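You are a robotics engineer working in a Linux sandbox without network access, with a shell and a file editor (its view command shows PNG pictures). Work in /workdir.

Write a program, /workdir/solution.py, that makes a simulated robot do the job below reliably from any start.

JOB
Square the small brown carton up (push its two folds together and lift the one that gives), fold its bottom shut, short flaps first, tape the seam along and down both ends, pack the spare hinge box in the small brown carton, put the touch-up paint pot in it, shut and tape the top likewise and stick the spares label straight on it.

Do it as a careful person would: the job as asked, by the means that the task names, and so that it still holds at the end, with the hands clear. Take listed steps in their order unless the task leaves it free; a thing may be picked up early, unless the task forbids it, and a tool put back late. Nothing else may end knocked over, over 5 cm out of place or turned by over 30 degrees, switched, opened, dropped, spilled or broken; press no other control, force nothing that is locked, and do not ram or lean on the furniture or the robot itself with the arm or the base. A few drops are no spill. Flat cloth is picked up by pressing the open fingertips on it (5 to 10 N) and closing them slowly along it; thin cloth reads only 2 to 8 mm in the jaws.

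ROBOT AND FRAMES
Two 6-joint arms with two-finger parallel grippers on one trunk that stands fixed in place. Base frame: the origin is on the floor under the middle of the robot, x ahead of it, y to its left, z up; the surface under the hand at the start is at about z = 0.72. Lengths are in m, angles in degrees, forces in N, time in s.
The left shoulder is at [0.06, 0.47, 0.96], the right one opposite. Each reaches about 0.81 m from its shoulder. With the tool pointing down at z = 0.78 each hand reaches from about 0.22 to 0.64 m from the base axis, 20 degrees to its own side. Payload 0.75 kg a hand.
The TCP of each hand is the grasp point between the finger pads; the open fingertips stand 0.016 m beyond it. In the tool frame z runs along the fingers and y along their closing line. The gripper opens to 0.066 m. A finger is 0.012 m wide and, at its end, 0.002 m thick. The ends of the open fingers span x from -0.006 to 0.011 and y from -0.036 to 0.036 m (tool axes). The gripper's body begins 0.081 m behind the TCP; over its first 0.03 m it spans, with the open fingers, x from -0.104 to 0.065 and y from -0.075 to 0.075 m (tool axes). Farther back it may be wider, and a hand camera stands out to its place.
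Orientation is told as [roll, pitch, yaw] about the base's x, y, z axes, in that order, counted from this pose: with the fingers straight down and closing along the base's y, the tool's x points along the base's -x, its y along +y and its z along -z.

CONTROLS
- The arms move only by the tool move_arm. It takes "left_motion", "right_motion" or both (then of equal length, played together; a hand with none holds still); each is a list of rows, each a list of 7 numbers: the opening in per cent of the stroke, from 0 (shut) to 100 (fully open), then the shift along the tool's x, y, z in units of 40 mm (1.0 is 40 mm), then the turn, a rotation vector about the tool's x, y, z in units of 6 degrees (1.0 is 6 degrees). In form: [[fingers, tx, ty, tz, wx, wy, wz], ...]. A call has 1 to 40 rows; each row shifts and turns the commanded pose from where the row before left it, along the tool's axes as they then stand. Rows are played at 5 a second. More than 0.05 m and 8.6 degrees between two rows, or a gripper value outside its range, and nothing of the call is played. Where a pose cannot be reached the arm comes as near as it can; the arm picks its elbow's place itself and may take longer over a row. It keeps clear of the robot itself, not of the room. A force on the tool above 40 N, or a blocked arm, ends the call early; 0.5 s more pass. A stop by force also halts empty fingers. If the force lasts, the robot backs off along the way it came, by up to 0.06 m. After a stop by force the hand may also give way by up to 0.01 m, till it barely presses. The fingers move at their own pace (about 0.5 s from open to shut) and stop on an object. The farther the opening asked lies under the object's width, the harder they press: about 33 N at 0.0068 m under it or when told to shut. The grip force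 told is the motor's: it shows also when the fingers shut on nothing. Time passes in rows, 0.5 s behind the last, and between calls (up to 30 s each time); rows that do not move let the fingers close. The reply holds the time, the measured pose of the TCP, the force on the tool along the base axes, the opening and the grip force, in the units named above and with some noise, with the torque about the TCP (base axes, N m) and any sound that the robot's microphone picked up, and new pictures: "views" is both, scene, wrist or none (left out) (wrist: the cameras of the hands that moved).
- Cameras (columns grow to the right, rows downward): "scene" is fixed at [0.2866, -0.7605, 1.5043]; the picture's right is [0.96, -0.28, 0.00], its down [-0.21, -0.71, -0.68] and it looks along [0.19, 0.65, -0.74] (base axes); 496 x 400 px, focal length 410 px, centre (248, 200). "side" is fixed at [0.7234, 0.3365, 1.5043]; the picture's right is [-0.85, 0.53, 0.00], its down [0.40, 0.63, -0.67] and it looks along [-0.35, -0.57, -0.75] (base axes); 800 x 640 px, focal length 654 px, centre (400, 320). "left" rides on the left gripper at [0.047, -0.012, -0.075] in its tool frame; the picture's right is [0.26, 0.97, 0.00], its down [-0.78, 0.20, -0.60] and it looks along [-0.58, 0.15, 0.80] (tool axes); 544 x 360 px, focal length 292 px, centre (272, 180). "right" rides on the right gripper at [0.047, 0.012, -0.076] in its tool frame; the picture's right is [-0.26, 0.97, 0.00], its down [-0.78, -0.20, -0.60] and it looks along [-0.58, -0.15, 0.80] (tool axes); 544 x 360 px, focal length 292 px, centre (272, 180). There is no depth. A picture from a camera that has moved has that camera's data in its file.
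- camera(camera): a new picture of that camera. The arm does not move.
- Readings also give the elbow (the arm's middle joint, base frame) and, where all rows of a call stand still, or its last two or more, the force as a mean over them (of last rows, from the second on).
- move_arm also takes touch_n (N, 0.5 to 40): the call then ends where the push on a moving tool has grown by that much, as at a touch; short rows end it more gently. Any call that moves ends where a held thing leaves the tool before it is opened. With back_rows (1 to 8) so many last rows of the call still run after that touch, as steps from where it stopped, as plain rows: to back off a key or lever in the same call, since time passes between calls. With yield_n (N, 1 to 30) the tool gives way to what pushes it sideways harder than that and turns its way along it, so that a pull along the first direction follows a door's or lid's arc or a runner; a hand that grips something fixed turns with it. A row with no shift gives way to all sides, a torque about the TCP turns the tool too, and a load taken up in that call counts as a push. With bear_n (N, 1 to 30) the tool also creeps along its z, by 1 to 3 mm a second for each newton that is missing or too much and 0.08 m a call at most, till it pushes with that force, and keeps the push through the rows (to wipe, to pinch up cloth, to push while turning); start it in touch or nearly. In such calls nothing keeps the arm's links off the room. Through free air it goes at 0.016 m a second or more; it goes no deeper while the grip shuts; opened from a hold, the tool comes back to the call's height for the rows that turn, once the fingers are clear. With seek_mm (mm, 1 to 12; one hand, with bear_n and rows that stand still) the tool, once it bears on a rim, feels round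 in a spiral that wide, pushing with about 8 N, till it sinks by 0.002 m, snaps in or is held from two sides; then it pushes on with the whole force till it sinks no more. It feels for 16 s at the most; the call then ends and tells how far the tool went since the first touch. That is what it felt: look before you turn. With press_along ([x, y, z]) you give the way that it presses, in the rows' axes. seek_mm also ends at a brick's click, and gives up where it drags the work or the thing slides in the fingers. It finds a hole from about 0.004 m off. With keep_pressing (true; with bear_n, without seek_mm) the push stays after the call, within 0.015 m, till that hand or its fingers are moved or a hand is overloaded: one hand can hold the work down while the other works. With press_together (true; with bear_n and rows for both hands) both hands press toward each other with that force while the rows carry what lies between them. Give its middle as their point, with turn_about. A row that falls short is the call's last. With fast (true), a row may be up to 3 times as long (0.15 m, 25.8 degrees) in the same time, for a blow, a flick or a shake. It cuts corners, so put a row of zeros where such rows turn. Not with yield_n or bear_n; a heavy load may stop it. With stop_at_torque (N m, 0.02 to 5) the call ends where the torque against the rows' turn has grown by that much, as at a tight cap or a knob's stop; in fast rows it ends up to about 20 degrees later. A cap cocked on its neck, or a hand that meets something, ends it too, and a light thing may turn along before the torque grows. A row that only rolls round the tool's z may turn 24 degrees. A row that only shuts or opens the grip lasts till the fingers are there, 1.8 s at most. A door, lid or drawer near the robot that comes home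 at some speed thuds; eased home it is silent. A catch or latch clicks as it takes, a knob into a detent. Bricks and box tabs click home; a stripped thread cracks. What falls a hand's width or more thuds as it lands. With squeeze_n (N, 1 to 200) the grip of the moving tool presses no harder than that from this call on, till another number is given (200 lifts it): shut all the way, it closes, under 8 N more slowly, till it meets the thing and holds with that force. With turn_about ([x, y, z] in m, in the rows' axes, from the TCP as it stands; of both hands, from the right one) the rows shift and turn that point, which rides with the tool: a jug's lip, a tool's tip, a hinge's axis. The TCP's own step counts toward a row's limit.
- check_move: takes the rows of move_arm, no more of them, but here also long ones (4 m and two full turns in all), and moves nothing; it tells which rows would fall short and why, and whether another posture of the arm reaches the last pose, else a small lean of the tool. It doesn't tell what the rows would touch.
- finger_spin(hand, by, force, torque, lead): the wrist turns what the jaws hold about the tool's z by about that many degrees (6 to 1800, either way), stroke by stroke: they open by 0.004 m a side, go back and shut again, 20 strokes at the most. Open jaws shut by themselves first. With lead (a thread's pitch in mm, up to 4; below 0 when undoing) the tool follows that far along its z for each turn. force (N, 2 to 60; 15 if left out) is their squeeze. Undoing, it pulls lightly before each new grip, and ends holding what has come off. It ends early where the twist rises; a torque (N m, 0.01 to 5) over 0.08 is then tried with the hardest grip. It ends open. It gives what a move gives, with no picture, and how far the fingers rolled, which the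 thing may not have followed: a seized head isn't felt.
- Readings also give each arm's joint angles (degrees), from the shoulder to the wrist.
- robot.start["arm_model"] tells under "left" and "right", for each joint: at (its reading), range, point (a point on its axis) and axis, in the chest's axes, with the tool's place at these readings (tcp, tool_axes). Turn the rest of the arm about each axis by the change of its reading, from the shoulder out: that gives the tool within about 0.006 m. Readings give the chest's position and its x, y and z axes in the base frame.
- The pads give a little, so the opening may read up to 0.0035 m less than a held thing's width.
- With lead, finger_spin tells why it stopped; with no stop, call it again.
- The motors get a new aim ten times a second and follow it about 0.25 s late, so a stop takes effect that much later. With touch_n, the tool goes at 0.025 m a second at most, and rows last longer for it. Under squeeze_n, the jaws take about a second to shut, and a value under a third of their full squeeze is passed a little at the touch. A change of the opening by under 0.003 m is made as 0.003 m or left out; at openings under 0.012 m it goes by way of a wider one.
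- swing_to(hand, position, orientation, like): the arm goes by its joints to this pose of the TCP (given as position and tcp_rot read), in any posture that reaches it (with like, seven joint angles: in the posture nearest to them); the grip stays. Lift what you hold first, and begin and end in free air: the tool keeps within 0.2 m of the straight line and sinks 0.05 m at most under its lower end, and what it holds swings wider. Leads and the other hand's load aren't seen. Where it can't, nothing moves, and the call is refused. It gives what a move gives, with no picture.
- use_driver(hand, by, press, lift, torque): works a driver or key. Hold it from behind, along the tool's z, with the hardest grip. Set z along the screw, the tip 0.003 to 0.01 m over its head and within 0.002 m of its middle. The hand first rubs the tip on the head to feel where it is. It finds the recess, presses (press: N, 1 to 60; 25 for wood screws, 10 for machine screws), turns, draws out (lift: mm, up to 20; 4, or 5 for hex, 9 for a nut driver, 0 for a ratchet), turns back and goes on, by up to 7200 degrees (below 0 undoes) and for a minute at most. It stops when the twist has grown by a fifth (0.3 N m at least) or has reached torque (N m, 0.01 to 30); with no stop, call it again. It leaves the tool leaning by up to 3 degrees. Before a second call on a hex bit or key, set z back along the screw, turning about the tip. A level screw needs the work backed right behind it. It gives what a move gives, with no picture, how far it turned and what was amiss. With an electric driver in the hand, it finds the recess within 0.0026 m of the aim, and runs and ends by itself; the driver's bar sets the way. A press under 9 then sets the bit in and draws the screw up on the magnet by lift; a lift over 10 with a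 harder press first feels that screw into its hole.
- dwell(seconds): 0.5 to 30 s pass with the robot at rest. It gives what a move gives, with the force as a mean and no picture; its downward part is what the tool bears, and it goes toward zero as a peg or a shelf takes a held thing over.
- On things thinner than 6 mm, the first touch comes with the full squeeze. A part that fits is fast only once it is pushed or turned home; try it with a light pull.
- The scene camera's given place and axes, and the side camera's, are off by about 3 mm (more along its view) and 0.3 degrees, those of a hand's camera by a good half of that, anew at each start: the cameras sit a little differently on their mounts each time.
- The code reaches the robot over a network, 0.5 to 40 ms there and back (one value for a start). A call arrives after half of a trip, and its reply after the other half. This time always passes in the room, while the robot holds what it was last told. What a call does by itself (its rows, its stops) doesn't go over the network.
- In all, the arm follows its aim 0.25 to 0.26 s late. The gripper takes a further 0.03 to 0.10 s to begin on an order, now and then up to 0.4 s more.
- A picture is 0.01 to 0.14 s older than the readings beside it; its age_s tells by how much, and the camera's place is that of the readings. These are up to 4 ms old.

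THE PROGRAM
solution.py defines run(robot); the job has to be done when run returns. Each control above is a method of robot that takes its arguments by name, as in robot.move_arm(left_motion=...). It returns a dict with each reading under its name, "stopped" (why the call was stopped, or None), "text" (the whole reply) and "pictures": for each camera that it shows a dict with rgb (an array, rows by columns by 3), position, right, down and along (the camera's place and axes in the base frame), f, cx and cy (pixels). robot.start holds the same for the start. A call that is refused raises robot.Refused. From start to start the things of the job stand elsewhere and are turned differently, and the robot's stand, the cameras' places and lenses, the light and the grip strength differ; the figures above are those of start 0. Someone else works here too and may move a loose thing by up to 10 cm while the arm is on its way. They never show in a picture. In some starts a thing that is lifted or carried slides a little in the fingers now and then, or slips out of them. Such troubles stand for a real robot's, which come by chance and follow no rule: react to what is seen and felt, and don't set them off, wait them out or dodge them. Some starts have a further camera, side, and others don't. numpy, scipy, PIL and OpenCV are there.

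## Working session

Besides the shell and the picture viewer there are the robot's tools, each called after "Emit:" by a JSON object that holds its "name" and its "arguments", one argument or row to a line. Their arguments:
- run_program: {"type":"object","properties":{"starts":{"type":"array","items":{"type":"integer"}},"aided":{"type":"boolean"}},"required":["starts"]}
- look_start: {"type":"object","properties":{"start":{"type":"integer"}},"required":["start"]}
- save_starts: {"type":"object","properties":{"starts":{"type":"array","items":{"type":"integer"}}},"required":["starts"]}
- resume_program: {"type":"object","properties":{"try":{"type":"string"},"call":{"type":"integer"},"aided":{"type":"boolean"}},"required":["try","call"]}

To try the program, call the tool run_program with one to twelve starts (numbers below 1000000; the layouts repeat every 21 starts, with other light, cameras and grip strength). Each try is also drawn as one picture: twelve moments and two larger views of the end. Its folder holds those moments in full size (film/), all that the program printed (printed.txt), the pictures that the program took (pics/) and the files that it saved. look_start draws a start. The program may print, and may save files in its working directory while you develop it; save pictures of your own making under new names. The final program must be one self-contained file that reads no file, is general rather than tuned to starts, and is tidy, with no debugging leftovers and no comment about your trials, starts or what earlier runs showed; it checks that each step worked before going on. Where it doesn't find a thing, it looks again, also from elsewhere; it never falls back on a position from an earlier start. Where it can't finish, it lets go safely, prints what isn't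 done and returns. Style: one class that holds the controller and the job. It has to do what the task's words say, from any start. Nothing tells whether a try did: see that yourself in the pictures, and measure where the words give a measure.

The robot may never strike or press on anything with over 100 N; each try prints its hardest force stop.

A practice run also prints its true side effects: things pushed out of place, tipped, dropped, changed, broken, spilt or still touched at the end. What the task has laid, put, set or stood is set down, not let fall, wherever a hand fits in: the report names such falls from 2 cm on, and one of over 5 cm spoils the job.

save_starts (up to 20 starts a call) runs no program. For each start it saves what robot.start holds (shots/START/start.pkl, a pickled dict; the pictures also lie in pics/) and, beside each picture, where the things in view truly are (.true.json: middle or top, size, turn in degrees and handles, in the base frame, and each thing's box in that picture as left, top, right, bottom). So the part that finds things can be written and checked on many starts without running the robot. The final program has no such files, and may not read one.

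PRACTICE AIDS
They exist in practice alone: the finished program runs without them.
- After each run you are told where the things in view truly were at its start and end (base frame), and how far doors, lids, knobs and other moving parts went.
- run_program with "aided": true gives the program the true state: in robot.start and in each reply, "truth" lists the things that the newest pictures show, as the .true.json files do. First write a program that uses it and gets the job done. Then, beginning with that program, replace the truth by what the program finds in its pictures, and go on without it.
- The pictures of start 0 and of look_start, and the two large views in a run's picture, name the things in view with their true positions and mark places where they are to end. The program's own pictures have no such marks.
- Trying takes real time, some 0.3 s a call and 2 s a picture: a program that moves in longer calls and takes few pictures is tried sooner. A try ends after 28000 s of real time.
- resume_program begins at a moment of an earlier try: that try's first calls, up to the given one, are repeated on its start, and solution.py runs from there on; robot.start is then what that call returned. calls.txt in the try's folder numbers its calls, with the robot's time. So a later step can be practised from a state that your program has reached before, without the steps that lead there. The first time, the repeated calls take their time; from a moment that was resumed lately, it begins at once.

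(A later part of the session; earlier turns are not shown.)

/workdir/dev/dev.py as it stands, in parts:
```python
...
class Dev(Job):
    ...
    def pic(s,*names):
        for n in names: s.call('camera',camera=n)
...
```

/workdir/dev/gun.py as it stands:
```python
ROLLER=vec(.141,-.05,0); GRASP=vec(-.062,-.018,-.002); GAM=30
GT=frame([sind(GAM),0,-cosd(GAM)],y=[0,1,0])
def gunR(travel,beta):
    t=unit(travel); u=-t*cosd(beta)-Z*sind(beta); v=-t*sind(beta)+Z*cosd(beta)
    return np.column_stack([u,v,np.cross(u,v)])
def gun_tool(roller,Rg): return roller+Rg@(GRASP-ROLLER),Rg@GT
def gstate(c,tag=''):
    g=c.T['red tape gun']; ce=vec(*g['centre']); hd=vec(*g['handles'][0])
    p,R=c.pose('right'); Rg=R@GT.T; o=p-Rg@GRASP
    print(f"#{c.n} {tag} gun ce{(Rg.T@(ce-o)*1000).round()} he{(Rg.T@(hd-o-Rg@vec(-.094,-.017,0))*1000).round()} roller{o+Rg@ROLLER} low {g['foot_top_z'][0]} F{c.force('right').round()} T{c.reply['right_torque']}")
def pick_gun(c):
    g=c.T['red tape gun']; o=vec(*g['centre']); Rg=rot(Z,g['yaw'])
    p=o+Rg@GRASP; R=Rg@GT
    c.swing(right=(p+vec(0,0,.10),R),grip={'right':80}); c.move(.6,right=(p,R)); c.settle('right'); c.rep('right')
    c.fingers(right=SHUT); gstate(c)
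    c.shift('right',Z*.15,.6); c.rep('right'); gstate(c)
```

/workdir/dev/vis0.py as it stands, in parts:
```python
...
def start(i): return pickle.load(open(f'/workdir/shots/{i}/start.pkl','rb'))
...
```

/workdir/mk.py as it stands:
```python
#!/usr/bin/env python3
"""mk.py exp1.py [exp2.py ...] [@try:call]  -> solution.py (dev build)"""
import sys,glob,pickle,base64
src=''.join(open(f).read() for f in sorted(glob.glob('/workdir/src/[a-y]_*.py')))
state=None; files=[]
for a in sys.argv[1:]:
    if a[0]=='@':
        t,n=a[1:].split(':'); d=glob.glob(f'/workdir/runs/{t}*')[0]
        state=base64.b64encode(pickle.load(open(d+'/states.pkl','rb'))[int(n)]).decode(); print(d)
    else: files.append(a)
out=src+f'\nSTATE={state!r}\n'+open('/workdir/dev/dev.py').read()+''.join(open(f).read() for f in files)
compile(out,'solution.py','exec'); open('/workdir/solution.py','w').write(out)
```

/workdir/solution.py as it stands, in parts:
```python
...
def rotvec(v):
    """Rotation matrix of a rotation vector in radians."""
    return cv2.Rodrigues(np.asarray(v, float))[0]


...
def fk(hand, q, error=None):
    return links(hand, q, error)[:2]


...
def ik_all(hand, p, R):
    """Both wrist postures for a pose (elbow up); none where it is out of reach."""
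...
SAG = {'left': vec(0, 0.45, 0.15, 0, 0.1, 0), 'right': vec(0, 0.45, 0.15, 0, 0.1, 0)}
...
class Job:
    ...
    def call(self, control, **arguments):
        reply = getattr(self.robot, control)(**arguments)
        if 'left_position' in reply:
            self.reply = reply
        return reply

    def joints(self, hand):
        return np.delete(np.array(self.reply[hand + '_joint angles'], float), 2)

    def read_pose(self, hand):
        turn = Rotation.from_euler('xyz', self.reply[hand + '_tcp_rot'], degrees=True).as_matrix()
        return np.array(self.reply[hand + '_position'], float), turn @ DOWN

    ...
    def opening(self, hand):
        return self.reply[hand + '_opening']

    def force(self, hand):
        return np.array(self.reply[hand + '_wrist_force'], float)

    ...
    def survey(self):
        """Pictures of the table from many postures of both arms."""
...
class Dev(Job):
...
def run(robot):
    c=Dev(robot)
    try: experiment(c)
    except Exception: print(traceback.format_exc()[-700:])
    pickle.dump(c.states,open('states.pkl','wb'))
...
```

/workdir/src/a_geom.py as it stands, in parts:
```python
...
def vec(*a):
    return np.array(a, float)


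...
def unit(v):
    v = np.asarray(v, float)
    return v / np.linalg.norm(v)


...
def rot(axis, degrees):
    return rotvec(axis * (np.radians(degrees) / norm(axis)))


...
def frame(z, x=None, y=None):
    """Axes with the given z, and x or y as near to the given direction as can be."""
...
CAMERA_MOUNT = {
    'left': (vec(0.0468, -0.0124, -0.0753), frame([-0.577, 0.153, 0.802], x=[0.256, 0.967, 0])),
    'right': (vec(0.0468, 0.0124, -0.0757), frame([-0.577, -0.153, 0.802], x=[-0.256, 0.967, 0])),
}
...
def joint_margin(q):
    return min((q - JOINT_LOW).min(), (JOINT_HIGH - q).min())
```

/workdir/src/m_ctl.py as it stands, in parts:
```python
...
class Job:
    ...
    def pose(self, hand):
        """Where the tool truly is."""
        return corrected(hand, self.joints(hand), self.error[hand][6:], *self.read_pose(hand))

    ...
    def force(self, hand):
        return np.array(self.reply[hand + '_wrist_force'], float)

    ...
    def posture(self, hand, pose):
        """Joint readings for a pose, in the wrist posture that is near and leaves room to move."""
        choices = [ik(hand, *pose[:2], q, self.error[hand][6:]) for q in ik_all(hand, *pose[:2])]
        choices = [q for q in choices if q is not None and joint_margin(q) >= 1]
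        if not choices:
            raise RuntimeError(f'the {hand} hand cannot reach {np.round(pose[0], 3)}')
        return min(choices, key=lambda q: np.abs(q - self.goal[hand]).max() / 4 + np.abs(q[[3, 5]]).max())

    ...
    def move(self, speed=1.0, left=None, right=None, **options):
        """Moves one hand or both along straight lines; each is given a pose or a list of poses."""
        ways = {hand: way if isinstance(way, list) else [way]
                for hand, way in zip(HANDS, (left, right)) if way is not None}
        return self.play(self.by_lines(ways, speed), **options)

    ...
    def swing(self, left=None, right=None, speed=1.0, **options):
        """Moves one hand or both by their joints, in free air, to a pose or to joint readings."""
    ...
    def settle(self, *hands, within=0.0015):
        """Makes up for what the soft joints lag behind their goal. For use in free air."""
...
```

```bash
cd /workdir && cat dev/e3.py dev/e2.py dev/e5.py; cat runs/009_start10/printed.txt; cat shots/10/pics/000_scene.true.json | head -150
```

```text
def experiment(c):
    c.cal(); c.swing(left=(vec(.3,.25,1.),DOWN))
    pick_gun(c)
    t=unit([-.5,.87,0]); s=vec(.52,-.26,.734+.012)
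    Rg=gunR(t,45)
    c.swing(right=gun_tool(s+vec(0,0,.10),Rg)); c.rep('right'); gstate(c)
    c.move(right=gun_tool(s+vec(0,0,.015),Rg)); c.settle('right'); gstate(c); c.pic('side','scene')
    for dz in(.005,0,-.005,-.01):
        c.move(.2,right=gun_tool(s+vec(0,0,dz),Rg)); gstate(c,dz)
    for d in(.03,.06,.10,.14):
        c.move(.3,right=gun_tool(s+t*d+vec(0,0,-.01),Rg)); gstate(c,d); c.state()
    c.pic('side','scene','right')
    print(list(c.T))
def run(robot):
    c=Ctl(robot); C=c.T['C']; o=V(*C['centre']); o[2]=.72
    Rc=rot(Z,C['yaw']+90); P=lambda x,y,z:o+Rc@V(x,y,z)
    RR=c.cmd['right'][1]
    tip=lambda p,R:p-R[:,2]*.016
    c.cmd['right']=(c.cmd['right'][0]-V(.007,-.006,.012),RR)
    c.path('left',[(c.cmd['left'][0]+V(-.05,.03,.03),c.cmd['left'][1]),(V(.3,.25,.85),c.cmd['left'][1])]); c.state()
    c.cam('side')
    for a0,a1 in((90,100),(100,110),(110,120),(120,130)):
        c.path('right',[(tip(P(0,-.12-.17*cosd(a)+.01,.17*sind(a)-.008),RR),RR) for a in np.linspace(a0,a1,4)[1:]]); c.rep('right'); c.state(a1)
    c.cam('side')
    for a0,a1 in((130,120),(120,110),(110,100),(100,90)):
        c.path('right',[(tip(P(0,-.12-.17*cosd(a)+.01,.17*sind(a)+.03),RR),RR) for a in np.linspace(a0,a1,4)[1:]]); c.rep('right'); c.state(a1)
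    c.by('right',[0,-.02,0.05]); c.state()
    c.take(robot.dwell(seconds=5)); c.cam('side');c.state()
SURVEY={'left':[[63,16,94,-14,58,2],[64,10,81,-21,83,-8],[22,40,45,23,110,-53],[29,-16,104,4,72,-68],[-4,1,122,79,85,6],[-2,22,83,75,94,41],[53,2,106,4,30,128],[30,20,105,10,45,30]],
'right':[[43,-15,108,-2,70,91],[31,-16,138,48,33,27],[-25,27,75,72,105,56],[-49,-15,124,61,102,10],[31,47,40,-5,109,-29],[54,-3,114,-55,94,-40],[-17,-33,121,2,68,-97],[-10,0,110,0,75,-10]]}
def run(robot):
    c=Ctl(robot); log=[]
    for k in range(8):
        r=c.play({h:c.jrows(h,c.qc(h),V(*SURVEY[h][k]))+[(*fk(h,SURVEY[h][k]),None)]*2 for h in HANDS},views='wrist')
        for h in HANDS: log.append(dict(r['pictures'][h],name=h,q=c.q(h),pose=c.pose(h)))
        if k in(3,):
            for n in('scene','side'): log.append(dict(c.cam(n)['pictures'][n],name=n))
    pickle.dump((log,c.T),open('survey.pkl','wb'))
cal 2893 [ 0.1  0.1 -0.3 -0.4  0.6 -2.8 -0.8 -0.8  0.1 -0.   0.1  0.3 -0.1 -0.4] [ 1.4  0.1 -0.1 -4.1  0.6 -4.4 -0.3  0.7 -0.5 -0.1 -0.1  0.1  0.1 -0.1]
#29  r p[ 0.373 -0.574  0.747] e[1. 0. 0.] F[-0.  0.  3.] q[ -27.   23.  145.  144.   19. -159.] o0.053
#30  gun ce[-0.  1. -0.] he[-0.  2. -0.] roller[ 0.575 -0.61   0.749] low 0.72 F[0. 1. 2.] T[0.2, -0.43, -0.04]
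#31  r p[ 0.371 -0.571  0.892] e[-1.  3. -5.] F[  1.   1. -11.] q[-27.  -9. 141.  37.  24. -49.] o0.0217
#31  gun ce[  1.   2. -11.] he[2. 2. 5.] roller[ 0.574 -0.603  0.894] low 0.83 F[  1.   1. -11.] T[-0.12, 0.24, -0.09]
#32  r p[ 0.459 -0.155  1.008] e[-2. -1. -4.] F[-6. -7. -3.] q[ 52.  10. 114.  89. -43.  74.] o0.0217
#32  gun ce[  0.  -2. -13.] he[ 1. -1.  1.] roller[ 0.515 -0.257  0.839] low 0.818 F[-6. -7. -3.] T[0.21, 0.22, 0.19]
#35  gun ce[ -0.  -1. -13.] he[ 1. -1.  2.] roller[ 0.519 -0.26   0.76 ] low 0.739 F[-4. -7. -2.] T[0.21, 0.15, 0.09]
#38 0.005 gun ce[  0.  -1. -13.] he[ 2. -1.  2.] roller[ 0.523 -0.257  0.753] low 0.733 F[-2. -1. -0.] T[0.32, 0.34, 0.01]
#39 0 gun ce[ -0.  -1. -13.] he[ 1. -1.  2.] roller[ 0.523 -0.257  0.747] low 0.727 F[-0.  1. -0.] T[0.27, 0.3, -0.07]
#40 -0.005 gun ce[  0.  -2. -13.] he[ 2. -1.  2.] roller[ 0.523 -0.258  0.743] low 0.722 F[-0.  0.  1.] T[0.26, 0.34, 0.06]
#41 -0.01 gun ce[ -0.  -1. -13.] he[ 2. -1.  2.] roller[ 0.525 -0.259  0.743] low 0.722 F[0. 1. 1.] T[0.09, 0.29, 0.0]
#42 0.03 gun ce[ -0.  -1. -13.] he[ 1. -1.  1.] roller[ 0.512 -0.239  0.743] low 0.723 F[-4. -7.  3.] T[-0.16, 0.03, 0.15]
#42  C[0.42, -0.015, 0.726] yaw -85.0 tilt 2 wall 2 botLRFB 0 0 0 0 top 0 0 0 0
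#43 0.06 gun ce[ -0.  -1. -13.] he[ 1. -1.  2.] roller[ 0.497 -0.214  0.745] low 0.724 F[-3. -7.  1.] T[-0.15, -0.06, 0.14]
#43  C[0.42, -0.015, 0.726] yaw -85.0 tilt 2 wall 2 botLRFB 0 0 0 0 top 0 0 0 0
#44 0.1 gun ce[  1.  -1. -13.] he[ 2. -0.  2.] roller[ 0.479 -0.181  0.746] low 0.725 F[-2. -8.  3.] T[-0.2, -0.1, 0.18]
#44  C[0.42, -0.015, 0.726] yaw -85.0 tilt 2 wall 2 botLRFB 0 0 0 0 top 0 0 0 0
#45 0.14 gun ce[  0.  -1. -13.] he[ 2. -1.  2.] roller[ 0.46  -0.147  0.747] low 0.727 F[-2. -9.  2.] T[-0.17, -0.18, 0.21]
#45  C[0.42, -0.015, 0.722] yaw -85.0 tilt 0 wall 2 botLRFB 0 0 0 0 top 0 0 0 0
['C', 'spare hinge box', 'C inside', 'touch-up paint pot', 'spares label', 'C back wall', 'C back top flap', 'C back bottom flap', 'C left bottom flap', 'C front bottom flap', 'C left wall', 'red tape gun', 'C left top flap', 'carton leaflet', 'C front top flap', 'label feeder', 'orange t-shirt', 'vice jaw', 'vice handle', 'C right top flap', 'C right bottom flap', 'C right wall']
{"time_s": 0.0, "things": [{"name": "small brown carton", "centre": [0.42, -0.015, 0.722], "size": [0.24, 0.101, 0.004], "yaw": -85.0, "tilt": 0, "foot_top_z": [0.72, 0.723], "box": [202, 277, 271, 357]}, {"name": "spare hinge box", "centre": [0.453, -0.429, 0.741], "size": [0.085, 0.052, 0.042], "yaw": -104.0, "tilt": 0, "foot_top_z": [0.72, 0.762], "box": [257, 151, 289, 176]}, {"name": "small brown carton inside", "top": [0.375, -0.019, 0.808], "size": [0.228, 0.158], "yaw": -85.0}, {"name": "touch-up paint pot", "centre": [0.56, -0.414, 0.748], "size": [0.051, 0.051, 0.056], "yaw": -125.0, "tilt": 0, "foot_top_z": [0.72, 0.776], "box": [221, 137, 242, 166]}, {"name": "spares label", "centre": [0.587, 0.168, 0.795], "size": [0.076, 0.114, 0.0], "yaw": -119.0, "tilt": 0, "foot_top_z": [0.794, 0.796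], "box": [80, 304, 156, 377]}, {"name": "small brown carton back wall", "centre": [0.436, -0.184, 0.732], "moves": "turns", "axis": [-1.0, -0.09, 0.0], "pivot": [0.447, -0.303, 0.73], "now": 178.0, "shut_open": [90.0, 0.0], "box": [222, 190, 285, 277]}, {"name": "small brown carton back top flap", "centre": [0.529, -0.175, 0.732], "handles": [[0.564, -0.172, 0.732]], "moves": "turns", "axis": [-0.09, 1.0, 0.0], "pivot": [0.486, -0.179, 0.732], "now": 0.0, "shut_open": [90.0, 0.0], "box": [183, 187, 243, 269]}, {"name": "small brown carton back bottom flap", "centre": [0.342, -0.192, 0.732], "handles": [[0.311, -0.235, 0.732]], "moves": "turns", "axis": [0.09, -1.0, 0.0], "pivot": [0.385, -0.188, 0.732], "now": 0.0, "shut_open": [90.0, 0.0], "box": [271, 196, 318, 282]}, {"name": "small brown carton left bottom flap", "centre": [0.327, 0.012, 0.729], "handles": [[0.295, -0.018, 0.73]], "moves": "turns", "axis": [0.09, -0.99, 0.03], "pivot": [0.37, 0.016, 0.729], "now": 0.0, "shut_open": [90.0, 0.0], "box": [256, 278, 311, 361]}, {"name": "small brown carton front bottom flap", "centre": [0.326, -0.023, 0.722], "handles": [[0.288, 0.012, 0.722]], "moves": "turns", "axis": [-0.09, 1.0, 0.0], "pivot": [0.369, -0.019, 0.722], "now": 0.0, "shut_open": [90.0, 0.0], "box": [258, 276, 312, 362]}, {"name": "small brown carton left wall", "centre": [0.416, 0.02, 0.729], "moves": "turns", "axis": [-1.0, -0.09, 0.0], "pivot": [0.424, -0.064, 0.73], "now": 2.0, "shut_open": [90.0, 0.0], "box": [205, 270, 269, 355]}, {"name": "red tape gun", "centre": [0.434, -0.557, 0.749], "size": [0.307, 0.125, 0.058], "yaw": -1.0, "tilt": 0, "foot_top_z": [0.72, 0.778], "handles": [[0.341, -0.572, 0.749]], "box": [242, 99, 305, 136]}, {"name": "small brown carton left top flap", "centre": [0.506,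 0.029, 0.729], "handles": [[0.541, 0.032, 0.729]], "moves": "turns", "axis": [-0.09, 0.99, -0.03], "pivot": [0.463, 0.025, 0.729], "now": 0.0, "shut_open": [90.0, 0.0], "box": [161, 265, 224, 345]}, {"name": "carton leaflet", "centre": [0.799, -0.185, 0.853], "size": [0.42, 0.193, 0.265], "yaw": -92.0, "tilt": 0, "foot_top_z": [0.72, 0.985], "box": [0, 57, 181, 282]}, {"name": "small brown carton front top flap", "centre": [0.513, -0.006, 0.722], "handles": [[0.548, -0.002, 0.722]], "moves": "turns", "axis": [0.09, -1.0, 0.0], "pivot": [0.47, -0.01, 0.722], "now": 0.0, "shut_open": [90.0, 0.0], "box": [159, 264, 222, 346]}]}
```

View /workdir/start0/pics/000_side.png

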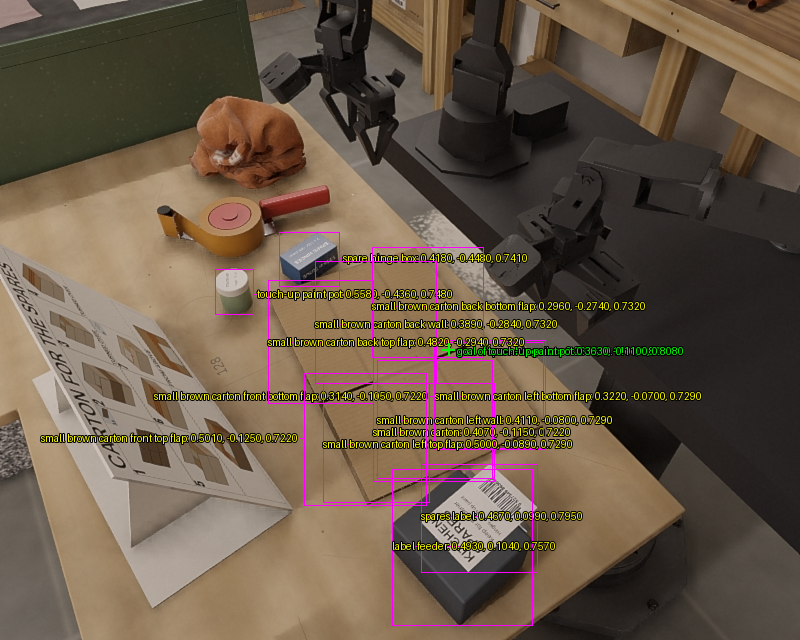

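```bash
cd /workdir && ls tmp runs/009_start10 runs/009_start10/pics | head -100; cat tools_montage.py; cat dev/vis0.py
```

```text
runs/009_start10:
calls.txt
film
film.png
pics
printed.txt
solution.py
states.pkl

runs/009_start10/pics:
000_left.json
000_left.png
000_right.json
000_right.png
000_scene.json
000_scene.png
000_side.json
000_side.png
002_left.json
002_left.png
003_right.json
003_right.png
006_left.json
006_left.png
007_right.json
007_right.png
009_left.json
009_left.png
010_right.json
010_right.png
013_left.json
013_left.png
014_right.json
014_right.png
015_scene.json
015_scene.png
017_left.json
017_left.png
018_right.json
018_right.png
021_left.json
021_left.png
022_right.json
022_right.png
024_left.json
024_left.png
025_right.json
025_right.png
028_left.json
028_left.png
029_right.json
029_right.png
043_side.json
043_side.png
044_scene.json
044_scene.png
054_side.json
054_side.png
055_scene.json
055_scene.png
056_right.json
056_right.png

tmp:
cal1.py
design.py
fit.py
fit2.py
fit3.py
g.py
k.py
m.png
m1.png
m2.png
m3.png
t.py
v.py
views_008_start10.pkl
views_008_start16.pkl
import sys, cv2, numpy as np
def montage(paths, out, cols=4, w=None, labels=None):
    ims=[cv2.imread(p) if isinstance(p,str) else p for p in paths]
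    if w is None: w=ims[0].shape[1]
    h=int(ims[0].shape[0]*w/ims[0].shape[1])
    rows=(len(ims)+cols-1)//cols
    M=np.zeros((rows*h,cols*w,3),np.uint8)
    for i,im in enumerate(ims):
        if im is None: continue
        s=min(w/im.shape[1],h/im.shape[0])
        r=cv2.resize(im,(int(im.shape[1]*s),int(im.shape[0]*s)),interpolation=cv2.INTER_AREA if s<1 else cv2.INTER_CUBIC)
        lab=labels[i] if labels else (paths[i][-28:] if isinstance(paths[i],str) else str(i))
        cv2.putText(r,lab,(4,14),cv2.FONT_HERSHEY_SIMPLEX,0.45,(0,255,255),1)
        y,x=(i//cols)*h,(i%cols)*w
        M[y:y+r.shape[0],x:x+r.shape[1]]=r
    cv2.imwrite(out,M)
if __name__=='__main__':
    montage(sys.argv[4:],sys.argv[1],int(sys.argv[2]),int(sys.argv[3]))
import json,pickle,glob,numpy as np,cv2
def truth(i):
    T={}
    for f in glob.glob(f'/workdir/shots/{i}/pics/*.true.json'):
        for t in json.load(open(f))['things']: T[t['name'].replace('small brown carton','C')]=t
    return T
def start(i): return pickle.load(open(f'/workdir/shots/{i}/start.pkl','rb'))
def loadpic(path):
    p=json.load(open(path[:-4]+'.json')); p={k:(np.array(v) if isinstance(v,list) else v) for k,v in p.items()}
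    p['rgb']=cv2.imread(path)[:,:,::-1].copy(); return p
def proj(p,P):
    d=np.asarray(P,float)-p['position']; z=d@p['along']
    return np.stack([p['cx']+p['f']*(d@p['right'])/z,p['cy']+p['f']*(d@p['down'])/z],-1)
def ray(p,u,v): 
    d=p['along']+p['right']*(u-p['cx'])/p['f']+p['down']*(v-p['cy'])/p['f']; return d/np.linalg.norm(d)
def hit(p,u,v,z):
    d=ray(p,u,v); return p['position']+d*(z-p['position'][2])/d[2]
def rect(p,o,ex,ey,xr,yr,res):
    xs=np.arange(xr[0],xr[1],res); ys=np.arange(yr[1],yr[0],-res)
    G=np.asarray(o)+xs[None,:,None]*np.asarray(ex)+ys[:,None,None]*np.asarray(ey)
    uv=proj(p,G).astype(np.float32)-0.5
    return cv2.remap(p['rgb'],uv[...,0],uv[...,1],cv2.INTER_CUBIC)
```

```bash
cd /workdir && python3 -c "
import cv2
a=cv2.imread('runs/009_start10/pics/043_side.png');b=cv2.imread('runs/009_start10/pics/054_side.png')
print(a.shape)
import numpy as np
cv2.imwrite('tmp/m.png',np.hstack([a,b]))
"
```

```text
(640, 800, 3)
```

View /workdir/tmp/m.png

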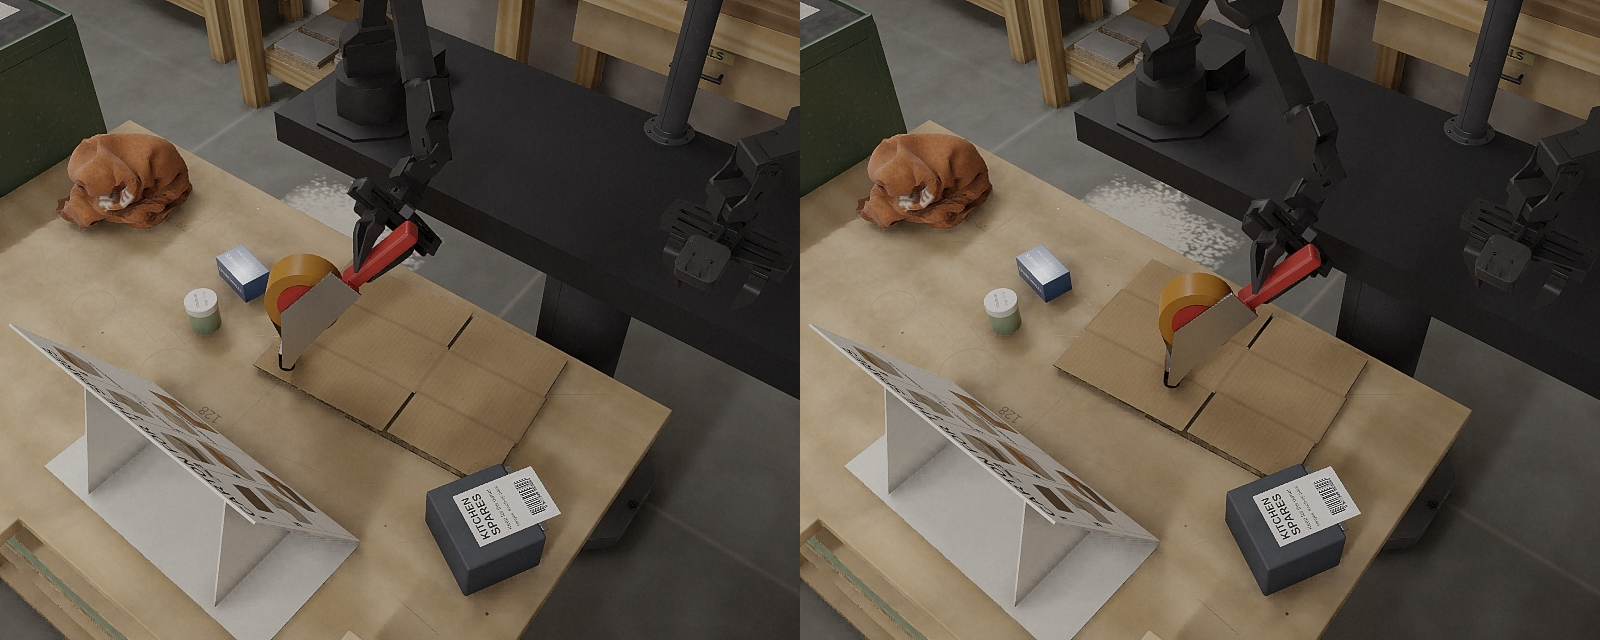

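```bash
cd /workdir && cat >> dev/gun.py <<'EOF'
def gun_true(c,h='right'):
    """gun pose in tool frame from truth"""
    g=c.T['red tape gun']; ce=vec(*g['centre']); hd=vec(*g['handles'][0])
    p,R=c.pose(h); v=R[:,1]*c.__dict__.get('gsign',1)
    u=unit(ce-hd-v*.017); v=unit(v-u*(u@v)); Rg=np.column_stack([u,v,np.cross(u,v)])
    c.ginh=(R.T@(ce-p),R.T@Rg); return ce,Rg
def gtool(c,roller,Rg):
    o,G=c.ginh; R=Rg@G.T
    return roller-Rg@ROLLER-R@o,R
def groller(c,h='right'):
    p,R=c.pose(h); o,G=c.ginh
    return p+R@(o+G@ROLLER)
def lookat(hand,eye,target,up=Z):
    """tool pose that puts the hand camera at eye looking at target"""
    cp,cR=CAMERA_MOUNT[hand]
    Rc=frame(target-eye,y=-up); R=Rc@cR.T
    return eye-R@cp,R
EOF
cat > dev/e6.py <<'EOF'
def experiment(c):
    gun_true(c); print(c.ginh)
    t=unit([-.5,.87,0]); s=vec(.50,-.25,.734+.012)
    Rg=gunR(t,45)
    c.move(.5,right=gtool(c,s+Z*.03,Rg)); c.settle('right'); print(groller(c),c.force('right'))
    c.swing(left=lookat('left',vec(.60,-.02,.86),s+t*.04+Z*.03)); c.pic('left')
    for dz in(0,-.01,-.02):
        c.move(.2,right=gtool(c,s+Z*dz,Rg)); print(dz,groller(c),c.force('right'))
    c.pic('left')
    for d in(.03,.06,.10):
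        c.move(.3,right=gtool(c,s+t*d-Z*.02,Rg)); print(d,groller(c),c.force('right')); c.state()
    c.pic('left','side')
    c.move(.3,right=gtool(c,s+t*d+Z*.05,Rg)); print(d,groller(c),c.force('right')); c.state()
    c.pic('left','side')
    print(list(c.T)[22:])
EOF
./mk.py dev/gun.py dev/e6.py @009:35
```

```text
/workdir/runs/009_start10
```

Emit:
{"name": "resume_program", "arguments": {
  "try": "009_start10",
  "call": 35,
  "aided": true
}}

```text
start 10: the program ran to its end; ended at 54 s after 2 calls; force stops 0; side effects: spares gun is still touched; picture: runs/010_start10/film.png
truly, at the start (base frame, m): small brown carton middle [0.42, -0.015, 0.722], turned -85.0 degrees; spare hinge box middle [0.453, -0.429, 0.741], turned -104.0 degrees; small brown carton inside top [0.375, -0.019, 0.808], turned -85.0 degrees; touch-up paint pot middle [0.56, -0.414, 0.748], turned -125.0 degrees; spares label middle [0.587, 0.168, 0.795], turned -119.0 degrees; small brown carton back wall middle [0.436, -0.184, 0.732], turned to 178.0 degrees (shut 90.0, open 0.0); small brown carton back top flap middle [0.529, -0.175, 0.732], turned to 0.0 degrees (shut 90.0, open 0.0); small brown carton back bottom flap middle [0.342, -0.192, 0.732], turned to 0.0 degrees (shut 90.0, open 0.0); small brown carton left bottom flap middle [0.327, 0.012, 0.729], turned to 0.0 degrees (shut 90.0, open 0.0); small brown carton front bottom flap middle [0.326, -0.023, 0.722], turned to 0.0 degrees (shut 90.0, open 0.0); small brown carton left wall middle [0.416, 0.02, 0.729], turned to 2.0 degrees (shut 90.0, open 0.0); red tape gun middle [0.434, -0.557, 0.749], turned -1.0 degrees; small brown carton left top flap middle [0.506, 0.029, 0.729],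 turned to 0.0 degrees (shut 90.0, open 0.0); carton leaflet middle [0.799, -0.185, 0.853], turned -92.0 degrees; small brown carton front top flap middle [0.513, -0.006, 0.722], turned to 0.0 degrees (shut 90.0, open 0.0)
truly, at the end (base frame, m): small brown carton middle [0.42, -0.015, 0.722], turned -85.0 degrees; spare hinge box middle [0.453, -0.429, 0.741], turned -104.0 degrees; small brown carton inside top [0.375, -0.019, 0.808], turned -85.0 degrees; touch-up paint pot middle [0.56, -0.414, 0.748], turned -125.0 degrees; spares label middle [0.587, 0.168, 0.795], turned -119.0 degrees; red tape gun middle [0.468, -0.194, 0.91], turned -60.0 degrees; small brown carton back wall middle [0.436, -0.184, 0.732], turned to 178.0 degrees (shut 90.0, open 0.0); small brown carton back top flap middle [0.529, -0.175, 0.732], turned to 0.0 degrees (shut 90.0, open 0.0); small brown carton back bottom flap middle [0.342, -0.192, 0.732], turned to 0.0 degrees (shut 90.0, open 0.0); small brown carton front top flap middle [0.513, -0.006, 0.722], turned to 0.0 degrees (shut 90.0, open 0.0); small brown carton left wall middle [0.416, 0.02, 0.729], turned to 2.0 degrees (shut 90.0, open 0.0); small brown carton front bottom flap middle [0.326, -0.023, 0.722], turned to 0.0 degrees (shut 90.0, open 0.0); small brown carton left top flap middle [0.506, 0.029, 0.729], turned to 0.0 degrees (shut 90.0, open 0.0); small brown carton left bottom flap middle [0.327, 0.012, 0.729], turned to 0.0 degrees (shut 90.0, open 0.0); carton leaflet middle [0.799, -0.185, 0.853], turned -92.0 degrees; label feeder middle [0.61, 0.155, 0.757], turned -119.0 degrees
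truly, parts that move: small brown carton back wall turns from 90 (shut) to 0 (open) degrees: 178 at the start, 178 to 178 on the way, 178 at the end; small brown carton back top flap turns from 90 (shut) to 0 (open) degrees: 0 at the start, 0 to 0 on the way, 0 at the end; small brown carton back bottom flap turns from 90 (shut) to 0 (open) degrees: 0 at the start, 0 to 0 on the way, 0 at the end; small brown carton left bottom flap turns from 90 (shut) to 0 (open) degrees: 0 at the start, 0 to 0 on the way, 0 at the end; small brown carton front bottom flap turns from 90 (shut) to 0 (open) degrees: 0 at the start, 0 to 0 on the way, 0 at the end; small brown carton left wall turns from 90 (shut) to 0 (open) degrees: 2 at the start, 2 to 2 on the way, 2 at the end; small brown carton left top flap turns from 90 (shut) to 0 (open) degrees: 0 at the start, 0 to 0 on the way, 0 at the end; small brown carton front top flap turns from 90 (shut) to 0 (open) degrees: 0 at the start, 0 to 0 on the way, 0 at the end
(array([-0.048,  0.017,  0.04 ]), array([[-0.774,  0.001, -0.633],
       [ 0.002,  1.   , -0.   ],
       [ 0.633, -0.001, -0.774]]))
[ 0.499 -0.249  0.774] [  1.7   0.9 -12.1]
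Traceback (most recent call last):
  File "solution.py", line 511, in run
    try: experiment(c)
         ~~~~~~~~~~^^^
  File "solution.py", line 552, in experiment
    c.swing(left=lookat('left',vec(.60,-.02,.86),s+t*.04+Z*.03)); c.pic('left')
    ~~~~~~~^^^^^^^^^^^^^^^^^^^^^^^^^^^^^^^^^^^^^^^^^^^^^^^^^^^^^
  File "solution.py", line 403, in swing
    q = self.posture(hand, to) if len(to) == 2 else np.array(to, float)
        ~~~~~~~~~~~~^^^^^^^^^^
  File "solution.py", line 326, in posture
    raise RuntimeError(f'the {hand} hand cannot reach {np.round(pose[0], 3)}')
RuntimeError: the left hand cannot reach [ 0.555 -0.093  0.835]
```

```bash
cd /workdir && cat > dry.py <<'EOF'
#!/usr/bin/env python3
"""dry.py [start] : run solution.py against a kinematic stand-in (no physics) to catch reach errors"""
import sys,pickle,base64,os,numpy as np,importlib.util,glob,json
from scipy.spatial.transform import Rotation
sp=importlib.util.spec_from_file_location('sol','/workdir/solution.py'); S=importlib.util.module_from_spec(sp); sp.loader.exec_module(S)
os.chdir('/workdir/tmp')
class R:
    class Refused(Exception): pass
    def __init__(s):
        i=int(sys.argv[1]) if len(sys.argv)>1 else 10
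        st=pickle.load(open(f'/workdir/shots/{i}/start.pkl','rb')); s.pics=st['pictures']; s.g={}
        s.q={h:np.delete(np.array(st[h+'_joint angles']),2) for h in S.HANDS}
        T={}
        if getattr(S,'STATE',None):
            d=pickle.loads(base64.b64decode(S.STATE)); s.q={h:d['goal'][h].copy() for h in S.HANDS}; s.cmd=dict(d['command'])
        else:
            s.cmd={h:S.fk(h,s.q[h]) for h in S.HANDS}
            for f in glob.glob(f'/workdir/shots/{i}/pics/*.true.json'):
                for t in json.load(open(f))['things']: T[t['name']]=t
        s.T=list(T.values()); s.t=0; s.start=s.reply(); s.start['pictures']=s.pics
    def reply(s):
        r=dict(stopped=None,text='time_s: 0',truth=s.T,pictures={},time_s=s.t)
        for h in S.HANDS:
            p,Rm=S.fk(h,s.q[h]); r[h+'_position']=list(p); r[h+'_tcp_rot']=list(Rotation.from_matrix(Rm@S.DOWN).as_euler('xyz',degrees=True))
            r[h+'_joint angles']=list(np.insert(s.q[h],2,0)); r[h+'_opening']=s.g.get(h,.02); r[h+'_wrist_force']=[0,0,0]; r[h+'_torque']=[0,0,0]
        return r
    def move_arm(s,**k):
        for h in S.HANDS:
            for row in k.get(h+'_motion') or []:
                p,Rm=s.cmd[h]; s.cmd[h]=p,Rm=p+Rm@np.array(row[1:4])*.04,Rm@S.rotvec(np.radians(np.array(row[4:])*6))
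                c=S.ik_all(h,p,Rm)
                if c: s.q[h]=min(c,key=lambda q:np.abs(q-s.q[h]).sum())+S.SAG[h]
        s.t+=.5+.2*max(len(k.get(h+'_motion') or []) for h in S.HANDS)
        return s.reply()
    def camera(s,camera): r=s.reply(); r['pictures']={camera:s.pics[camera]}; return r
    def dwell(s,seconds): return s.reply()
if hasattr(S,'Dev'):
    S.Dev.cal=lambda s:s.survey()
    if os.environ.get('V') is None: S.Dev.rep=S.Dev.state=lambda *a,**k:None
S.run(R())
EOF
chmod +x dry.py; sed -i 's/vec(.60,-.02,.86)/vec(.52,.04,.88)/' dev/e6.py; ./mk.py dev/gun.py dev/e6.py @009:35; ./dry.py
```

```text
/workdir/runs/009_start10
(array([-0.049,  0.017,  0.041]), array([[-0.78 , -0.004, -0.626],
       [-0.005,  1.   ,  0.   ],
       [ 0.626,  0.003, -0.78 ]]))
[ 0.496 -0.258  0.765] [0. 0. 0.]
Traceback (most recent call last):
  File "/workdir/solution.py", line 511, in run
    try: experiment(c)
         ~~~~~~~~~~^^^
  File "/workdir/solution.py", line 552, in experiment
    c.swing(left=lookat('left',vec(.52,.04,.88),s+t*.04+Z*.03)); c.pic('left')
    ~~~~~~~^^^^^^^^^^^^^^^^^^^^^^^^^^^^^^^^^^^^^^^^^^^^^^^^^^^^
  File "/workdir/solution.py", line 403, in swing
    q = self.posture(hand, to) if len(to) == 2 else np.array(to, float)
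        ~~~~~~~~~~~~^^^^^^^^^^
  File "/workdir/solution.py", line 326, in posture
    raise RuntimeError(f'the {hand} hand cannot reach {np.round(pose[0], 3)}')
RuntimeError: the left hand cannot reach [ 0.507 -0.044  0.852]
```

```bash
cd /workdir && cat >> dev/gun.py <<'EOF'
def spy(c,hand,eye,target,low=.80):
    """joints that put the hand camera at eye looking at target, any roll, wrist high"""
    best=None
    for a in range(0,360,15):
        z=unit(target-eye); up=rot(z,a)@(Z if abs(z[2])<.95 else X)
        p,R=lookat(hand,eye,target,up)
        try: q=c.posture(hand,(p,R))
        except RuntimeError: continue
        pts=[p+R@vec(*v) for v in((0,.036,.016),(0,-.036,.016),(-.104,0,-.081),(.065,0,-.081),(0,.075,-.081),(0,-.075,-.081),(0,0,-.2))]
        if min(v[2] for v in pts)<low: continue
        s=-R[2,2]+min(joint_margin(q),20)/40
        if best is None or s>best[0]: best=s,q
    if best is None: raise RuntimeError('no spy pose')
    return best[1]
EOF
sed -i "s/lookat('left',vec(.52,.04,.88)/spy(c,'left',vec(.55,.02,.89)/" dev/e6.py; ./mk.py dev/gun.py dev/e6.py @009:35; ./dry.py
```

```text
/workdir/runs/009_start10
(array([-0.049,  0.017,  0.041]), array([[-0.78 , -0.004, -0.626],
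       [-0.005,  1.   ,  0.   ],
       [ 0.626,  0.003, -0.78 ]]))
[ 0.496 -0.258  0.765] [0. 0. 0.]
0 [ 0.496 -0.259  0.735] [0. 0. 0.]
-0.01 [ 0.496 -0.259  0.725] [0. 0. 0.]
-0.02 [ 0.496 -0.259  0.716] [0. 0. 0.]
0.03 [ 0.483 -0.228  0.718] [0. 0. 0.]
0.06 [ 0.468 -0.203  0.718] [0. 0. 0.]
0.1 [ 0.449 -0.168  0.718] [0. 0. 0.]
0.1 [ 0.45  -0.163  0.798] [0. 0. 0.]
[]
```

Emit:
{"name": "resume_program", "arguments": {
  "try": "009_start10",
  "call": 35,
  "aided": true
}}

```text
start 10: the program ran to its end; ended at 69 s after 16 calls; force stops 0; side effects: spares gun is still touched; picture: runs/011_start10/film.png
truly, at the start (base frame, m): small brown carton middle [0.42, -0.015, 0.722], turned -85.0 degrees; spare hinge box middle [0.453, -0.429, 0.741], turned -104.0 degrees; small brown carton inside top [0.375, -0.019, 0.808], turned -85.0 degrees; touch-up paint pot middle [0.56, -0.414, 0.748], turned -125.0 degrees; spares label middle [0.587, 0.168, 0.795], turned -119.0 degrees; small brown carton back wall middle [0.436, -0.184, 0.732], turned to 178.0 degrees (shut 90.0, open 0.0); small brown carton back top flap middle [0.529, -0.175, 0.732], turned to 0.0 degrees (shut 90.0, open 0.0); small brown carton back bottom flap middle [0.342, -0.192, 0.732], turned to 0.0 degrees (shut 90.0, open 0.0); small brown carton left bottom flap middle [0.327, 0.012, 0.729], turned to 0.0 degrees (shut 90.0, open 0.0); small brown carton front bottom flap middle [0.326, -0.023, 0.722], turned to 0.0 degrees (shut 90.0, open 0.0); small brown carton left wall middle [0.416, 0.02, 0.729], turned to 2.0 degrees (shut 90.0, open 0.0); red tape gun middle [0.434, -0.557, 0.749], turned -1.0 degrees; small brown carton left top flap middle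 [0.506, 0.029, 0.729], turned to 0.0 degrees (shut 90.0, open 0.0); carton leaflet middle [0.799, -0.185, 0.853], turned -92.0 degrees; small brown carton front top flap middle [0.513, -0.006, 0.722], turned to 0.0 degrees (shut 90.0, open 0.0)
truly, at the end (base frame, m): small brown carton middle [0.42, -0.015, 0.722], turned -85.0 degrees; spare hinge box middle [0.453, -0.429, 0.741], turned -104.0 degrees; small brown carton inside top [0.375, -0.019, 0.808], turned -85.0 degrees; touch-up paint pot middle [0.56, -0.414, 0.748], turned -125.0 degrees; spares label middle [0.587, 0.168, 0.795], turned -119.0 degrees; red tape gun middle [0.417, -0.11, 0.93], turned -61.0 degrees; small brown carton front top flap middle [0.513, -0.006, 0.722], turned to 0.0 degrees (shut 90.0, open 0.0); small brown carton left top flap middle [0.506, 0.029, 0.729], turned to 0.0 degrees (shut 90.0, open 0.0); small brown carton back top flap middle [0.529, -0.175, 0.731], turned to 0.3 degrees (shut 90.0, open 0.0); small brown carton left wall middle [0.416, 0.02, 0.729], turned to 2.0 degrees (shut 90.0, open 0.0); small brown carton back wall middle [0.436, -0.184, 0.732], turned to 178.0 degrees (shut 90.0, open 0.0); label feeder middle [0.61, 0.155, 0.757], turned -119.0 degrees; small brown carton front bottom flap middle [0.326, -0.023, 0.722], turned to -0.0 degrees (shut 90.0, open 0.0); small brown carton left bottom flap middle [0.327, 0.012, 0.729], turned to 0.0 degrees (shut 90.0, open 0.0); small brown carton back bottom flap middle [0.342, -0.192, 0.732], turned to 0.0 degrees (shut 90.0, open 0.0); carton leaflet middle [0.799, -0.185, 0.853], turned -92.0 degrees
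truly, parts that move: small brown carton back wall turns from 90 (shut) to 0 (open) degrees: 178 at the start, 178 to 178 on the way, 178 at the end; small brown carton back top flap turns from 90 (shut) to 0 (open) degrees: 0 at the start, 0 to 0.4 on the way, 0.3 at the end; small brown carton back bottom flap turns from 90 (shut) to 0 (open) degrees: 0 at the start, 0 to 0 on the way, 0 at the end; small brown carton left bottom flap turns from 90 (shut) to 0 (open) degrees: 0 at the start, 0 to 0 on the way, 0 at the end; small brown carton front bottom flap turns from 90 (shut) to 0 (open) degrees: 0 at the start, 0 to 0 on the way, -0 at the end; small brown carton left wall turns from 90 (shut) to 0 (open) degrees: 2 at the start, 2 to 2 on the way, 2 at the end; small brown carton left top flap turns from 90 (shut) to 0 (open) degrees: 0 at the start, 0 to 0 on the way, 0 at the end; small brown carton front top flap turns from 90 (shut) to 0 (open) degrees: 0 at the start, 0 to 0 on the way, 0 at the end
(array([-0.048,  0.017,  0.04 ]), array([[-0.774,  0.001, -0.633],
       [ 0.002,  1.   , -0.   ],
       [ 0.633, -0.001, -0.774]]))
[ 0.5   -0.249  0.776] [  2.3   2.1 -11.4]
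0 [ 0.502 -0.249  0.752] [0.9 1.  0.2]
-0.01 [ 0.503 -0.253  0.742] [-1.7 -2.4  0.6]
-0.02 [ 0.509 -0.254  0.742] [-0.9 -1.6  4.4]
0.03 [ 0.495 -0.23   0.743] [-3.5 -7.3  3.5]
#44  C[0.42, -0.015, 0.726] yaw -85.0 tilt 2 wall 2 botLRFB 0 0 0 0 top 0 0 0 0
0.06 [ 0.48  -0.205  0.743] [-2.3 -7.9  2.2]
#45  C[0.42, -0.015, 0.726] yaw -85.0 tilt 2 wall 2 botLRFB 0 0 0 0 top 0 0 0 0
0.1 [ 0.46  -0.172  0.744] [-2.6 -9.   4.3]
#46  C[0.42, -0.015, 0.726] yaw -85.0 tilt 2 wall 2 botLRFB 0 0 0 0 top 0 0 0 0
0.1 [ 0.448 -0.166  0.795] [ 1.   2.6 -9.9]
#49  C[0.42, -0.015, 0.722] yaw -85.0 tilt 0 wall 2 botLRFB 0 0 0 0 top 0 0 0 0
[]
```

```bash
cd /workdir && ls runs/011_start10/pics/*.png | tail -6; python3 tools_montage.py tmp/m.png 2 760 $(ls runs/011_start10/pics/*_left.png | tail -4)
```

```text
runs/011_start10/pics/049_left.png
runs/011_start10/pics/053_left.png
runs/011_start10/pics/058_left.png
runs/011_start10/pics/059_side.png
runs/011_start10/pics/061_left.png
runs/011_start10/pics/062_side.png
```

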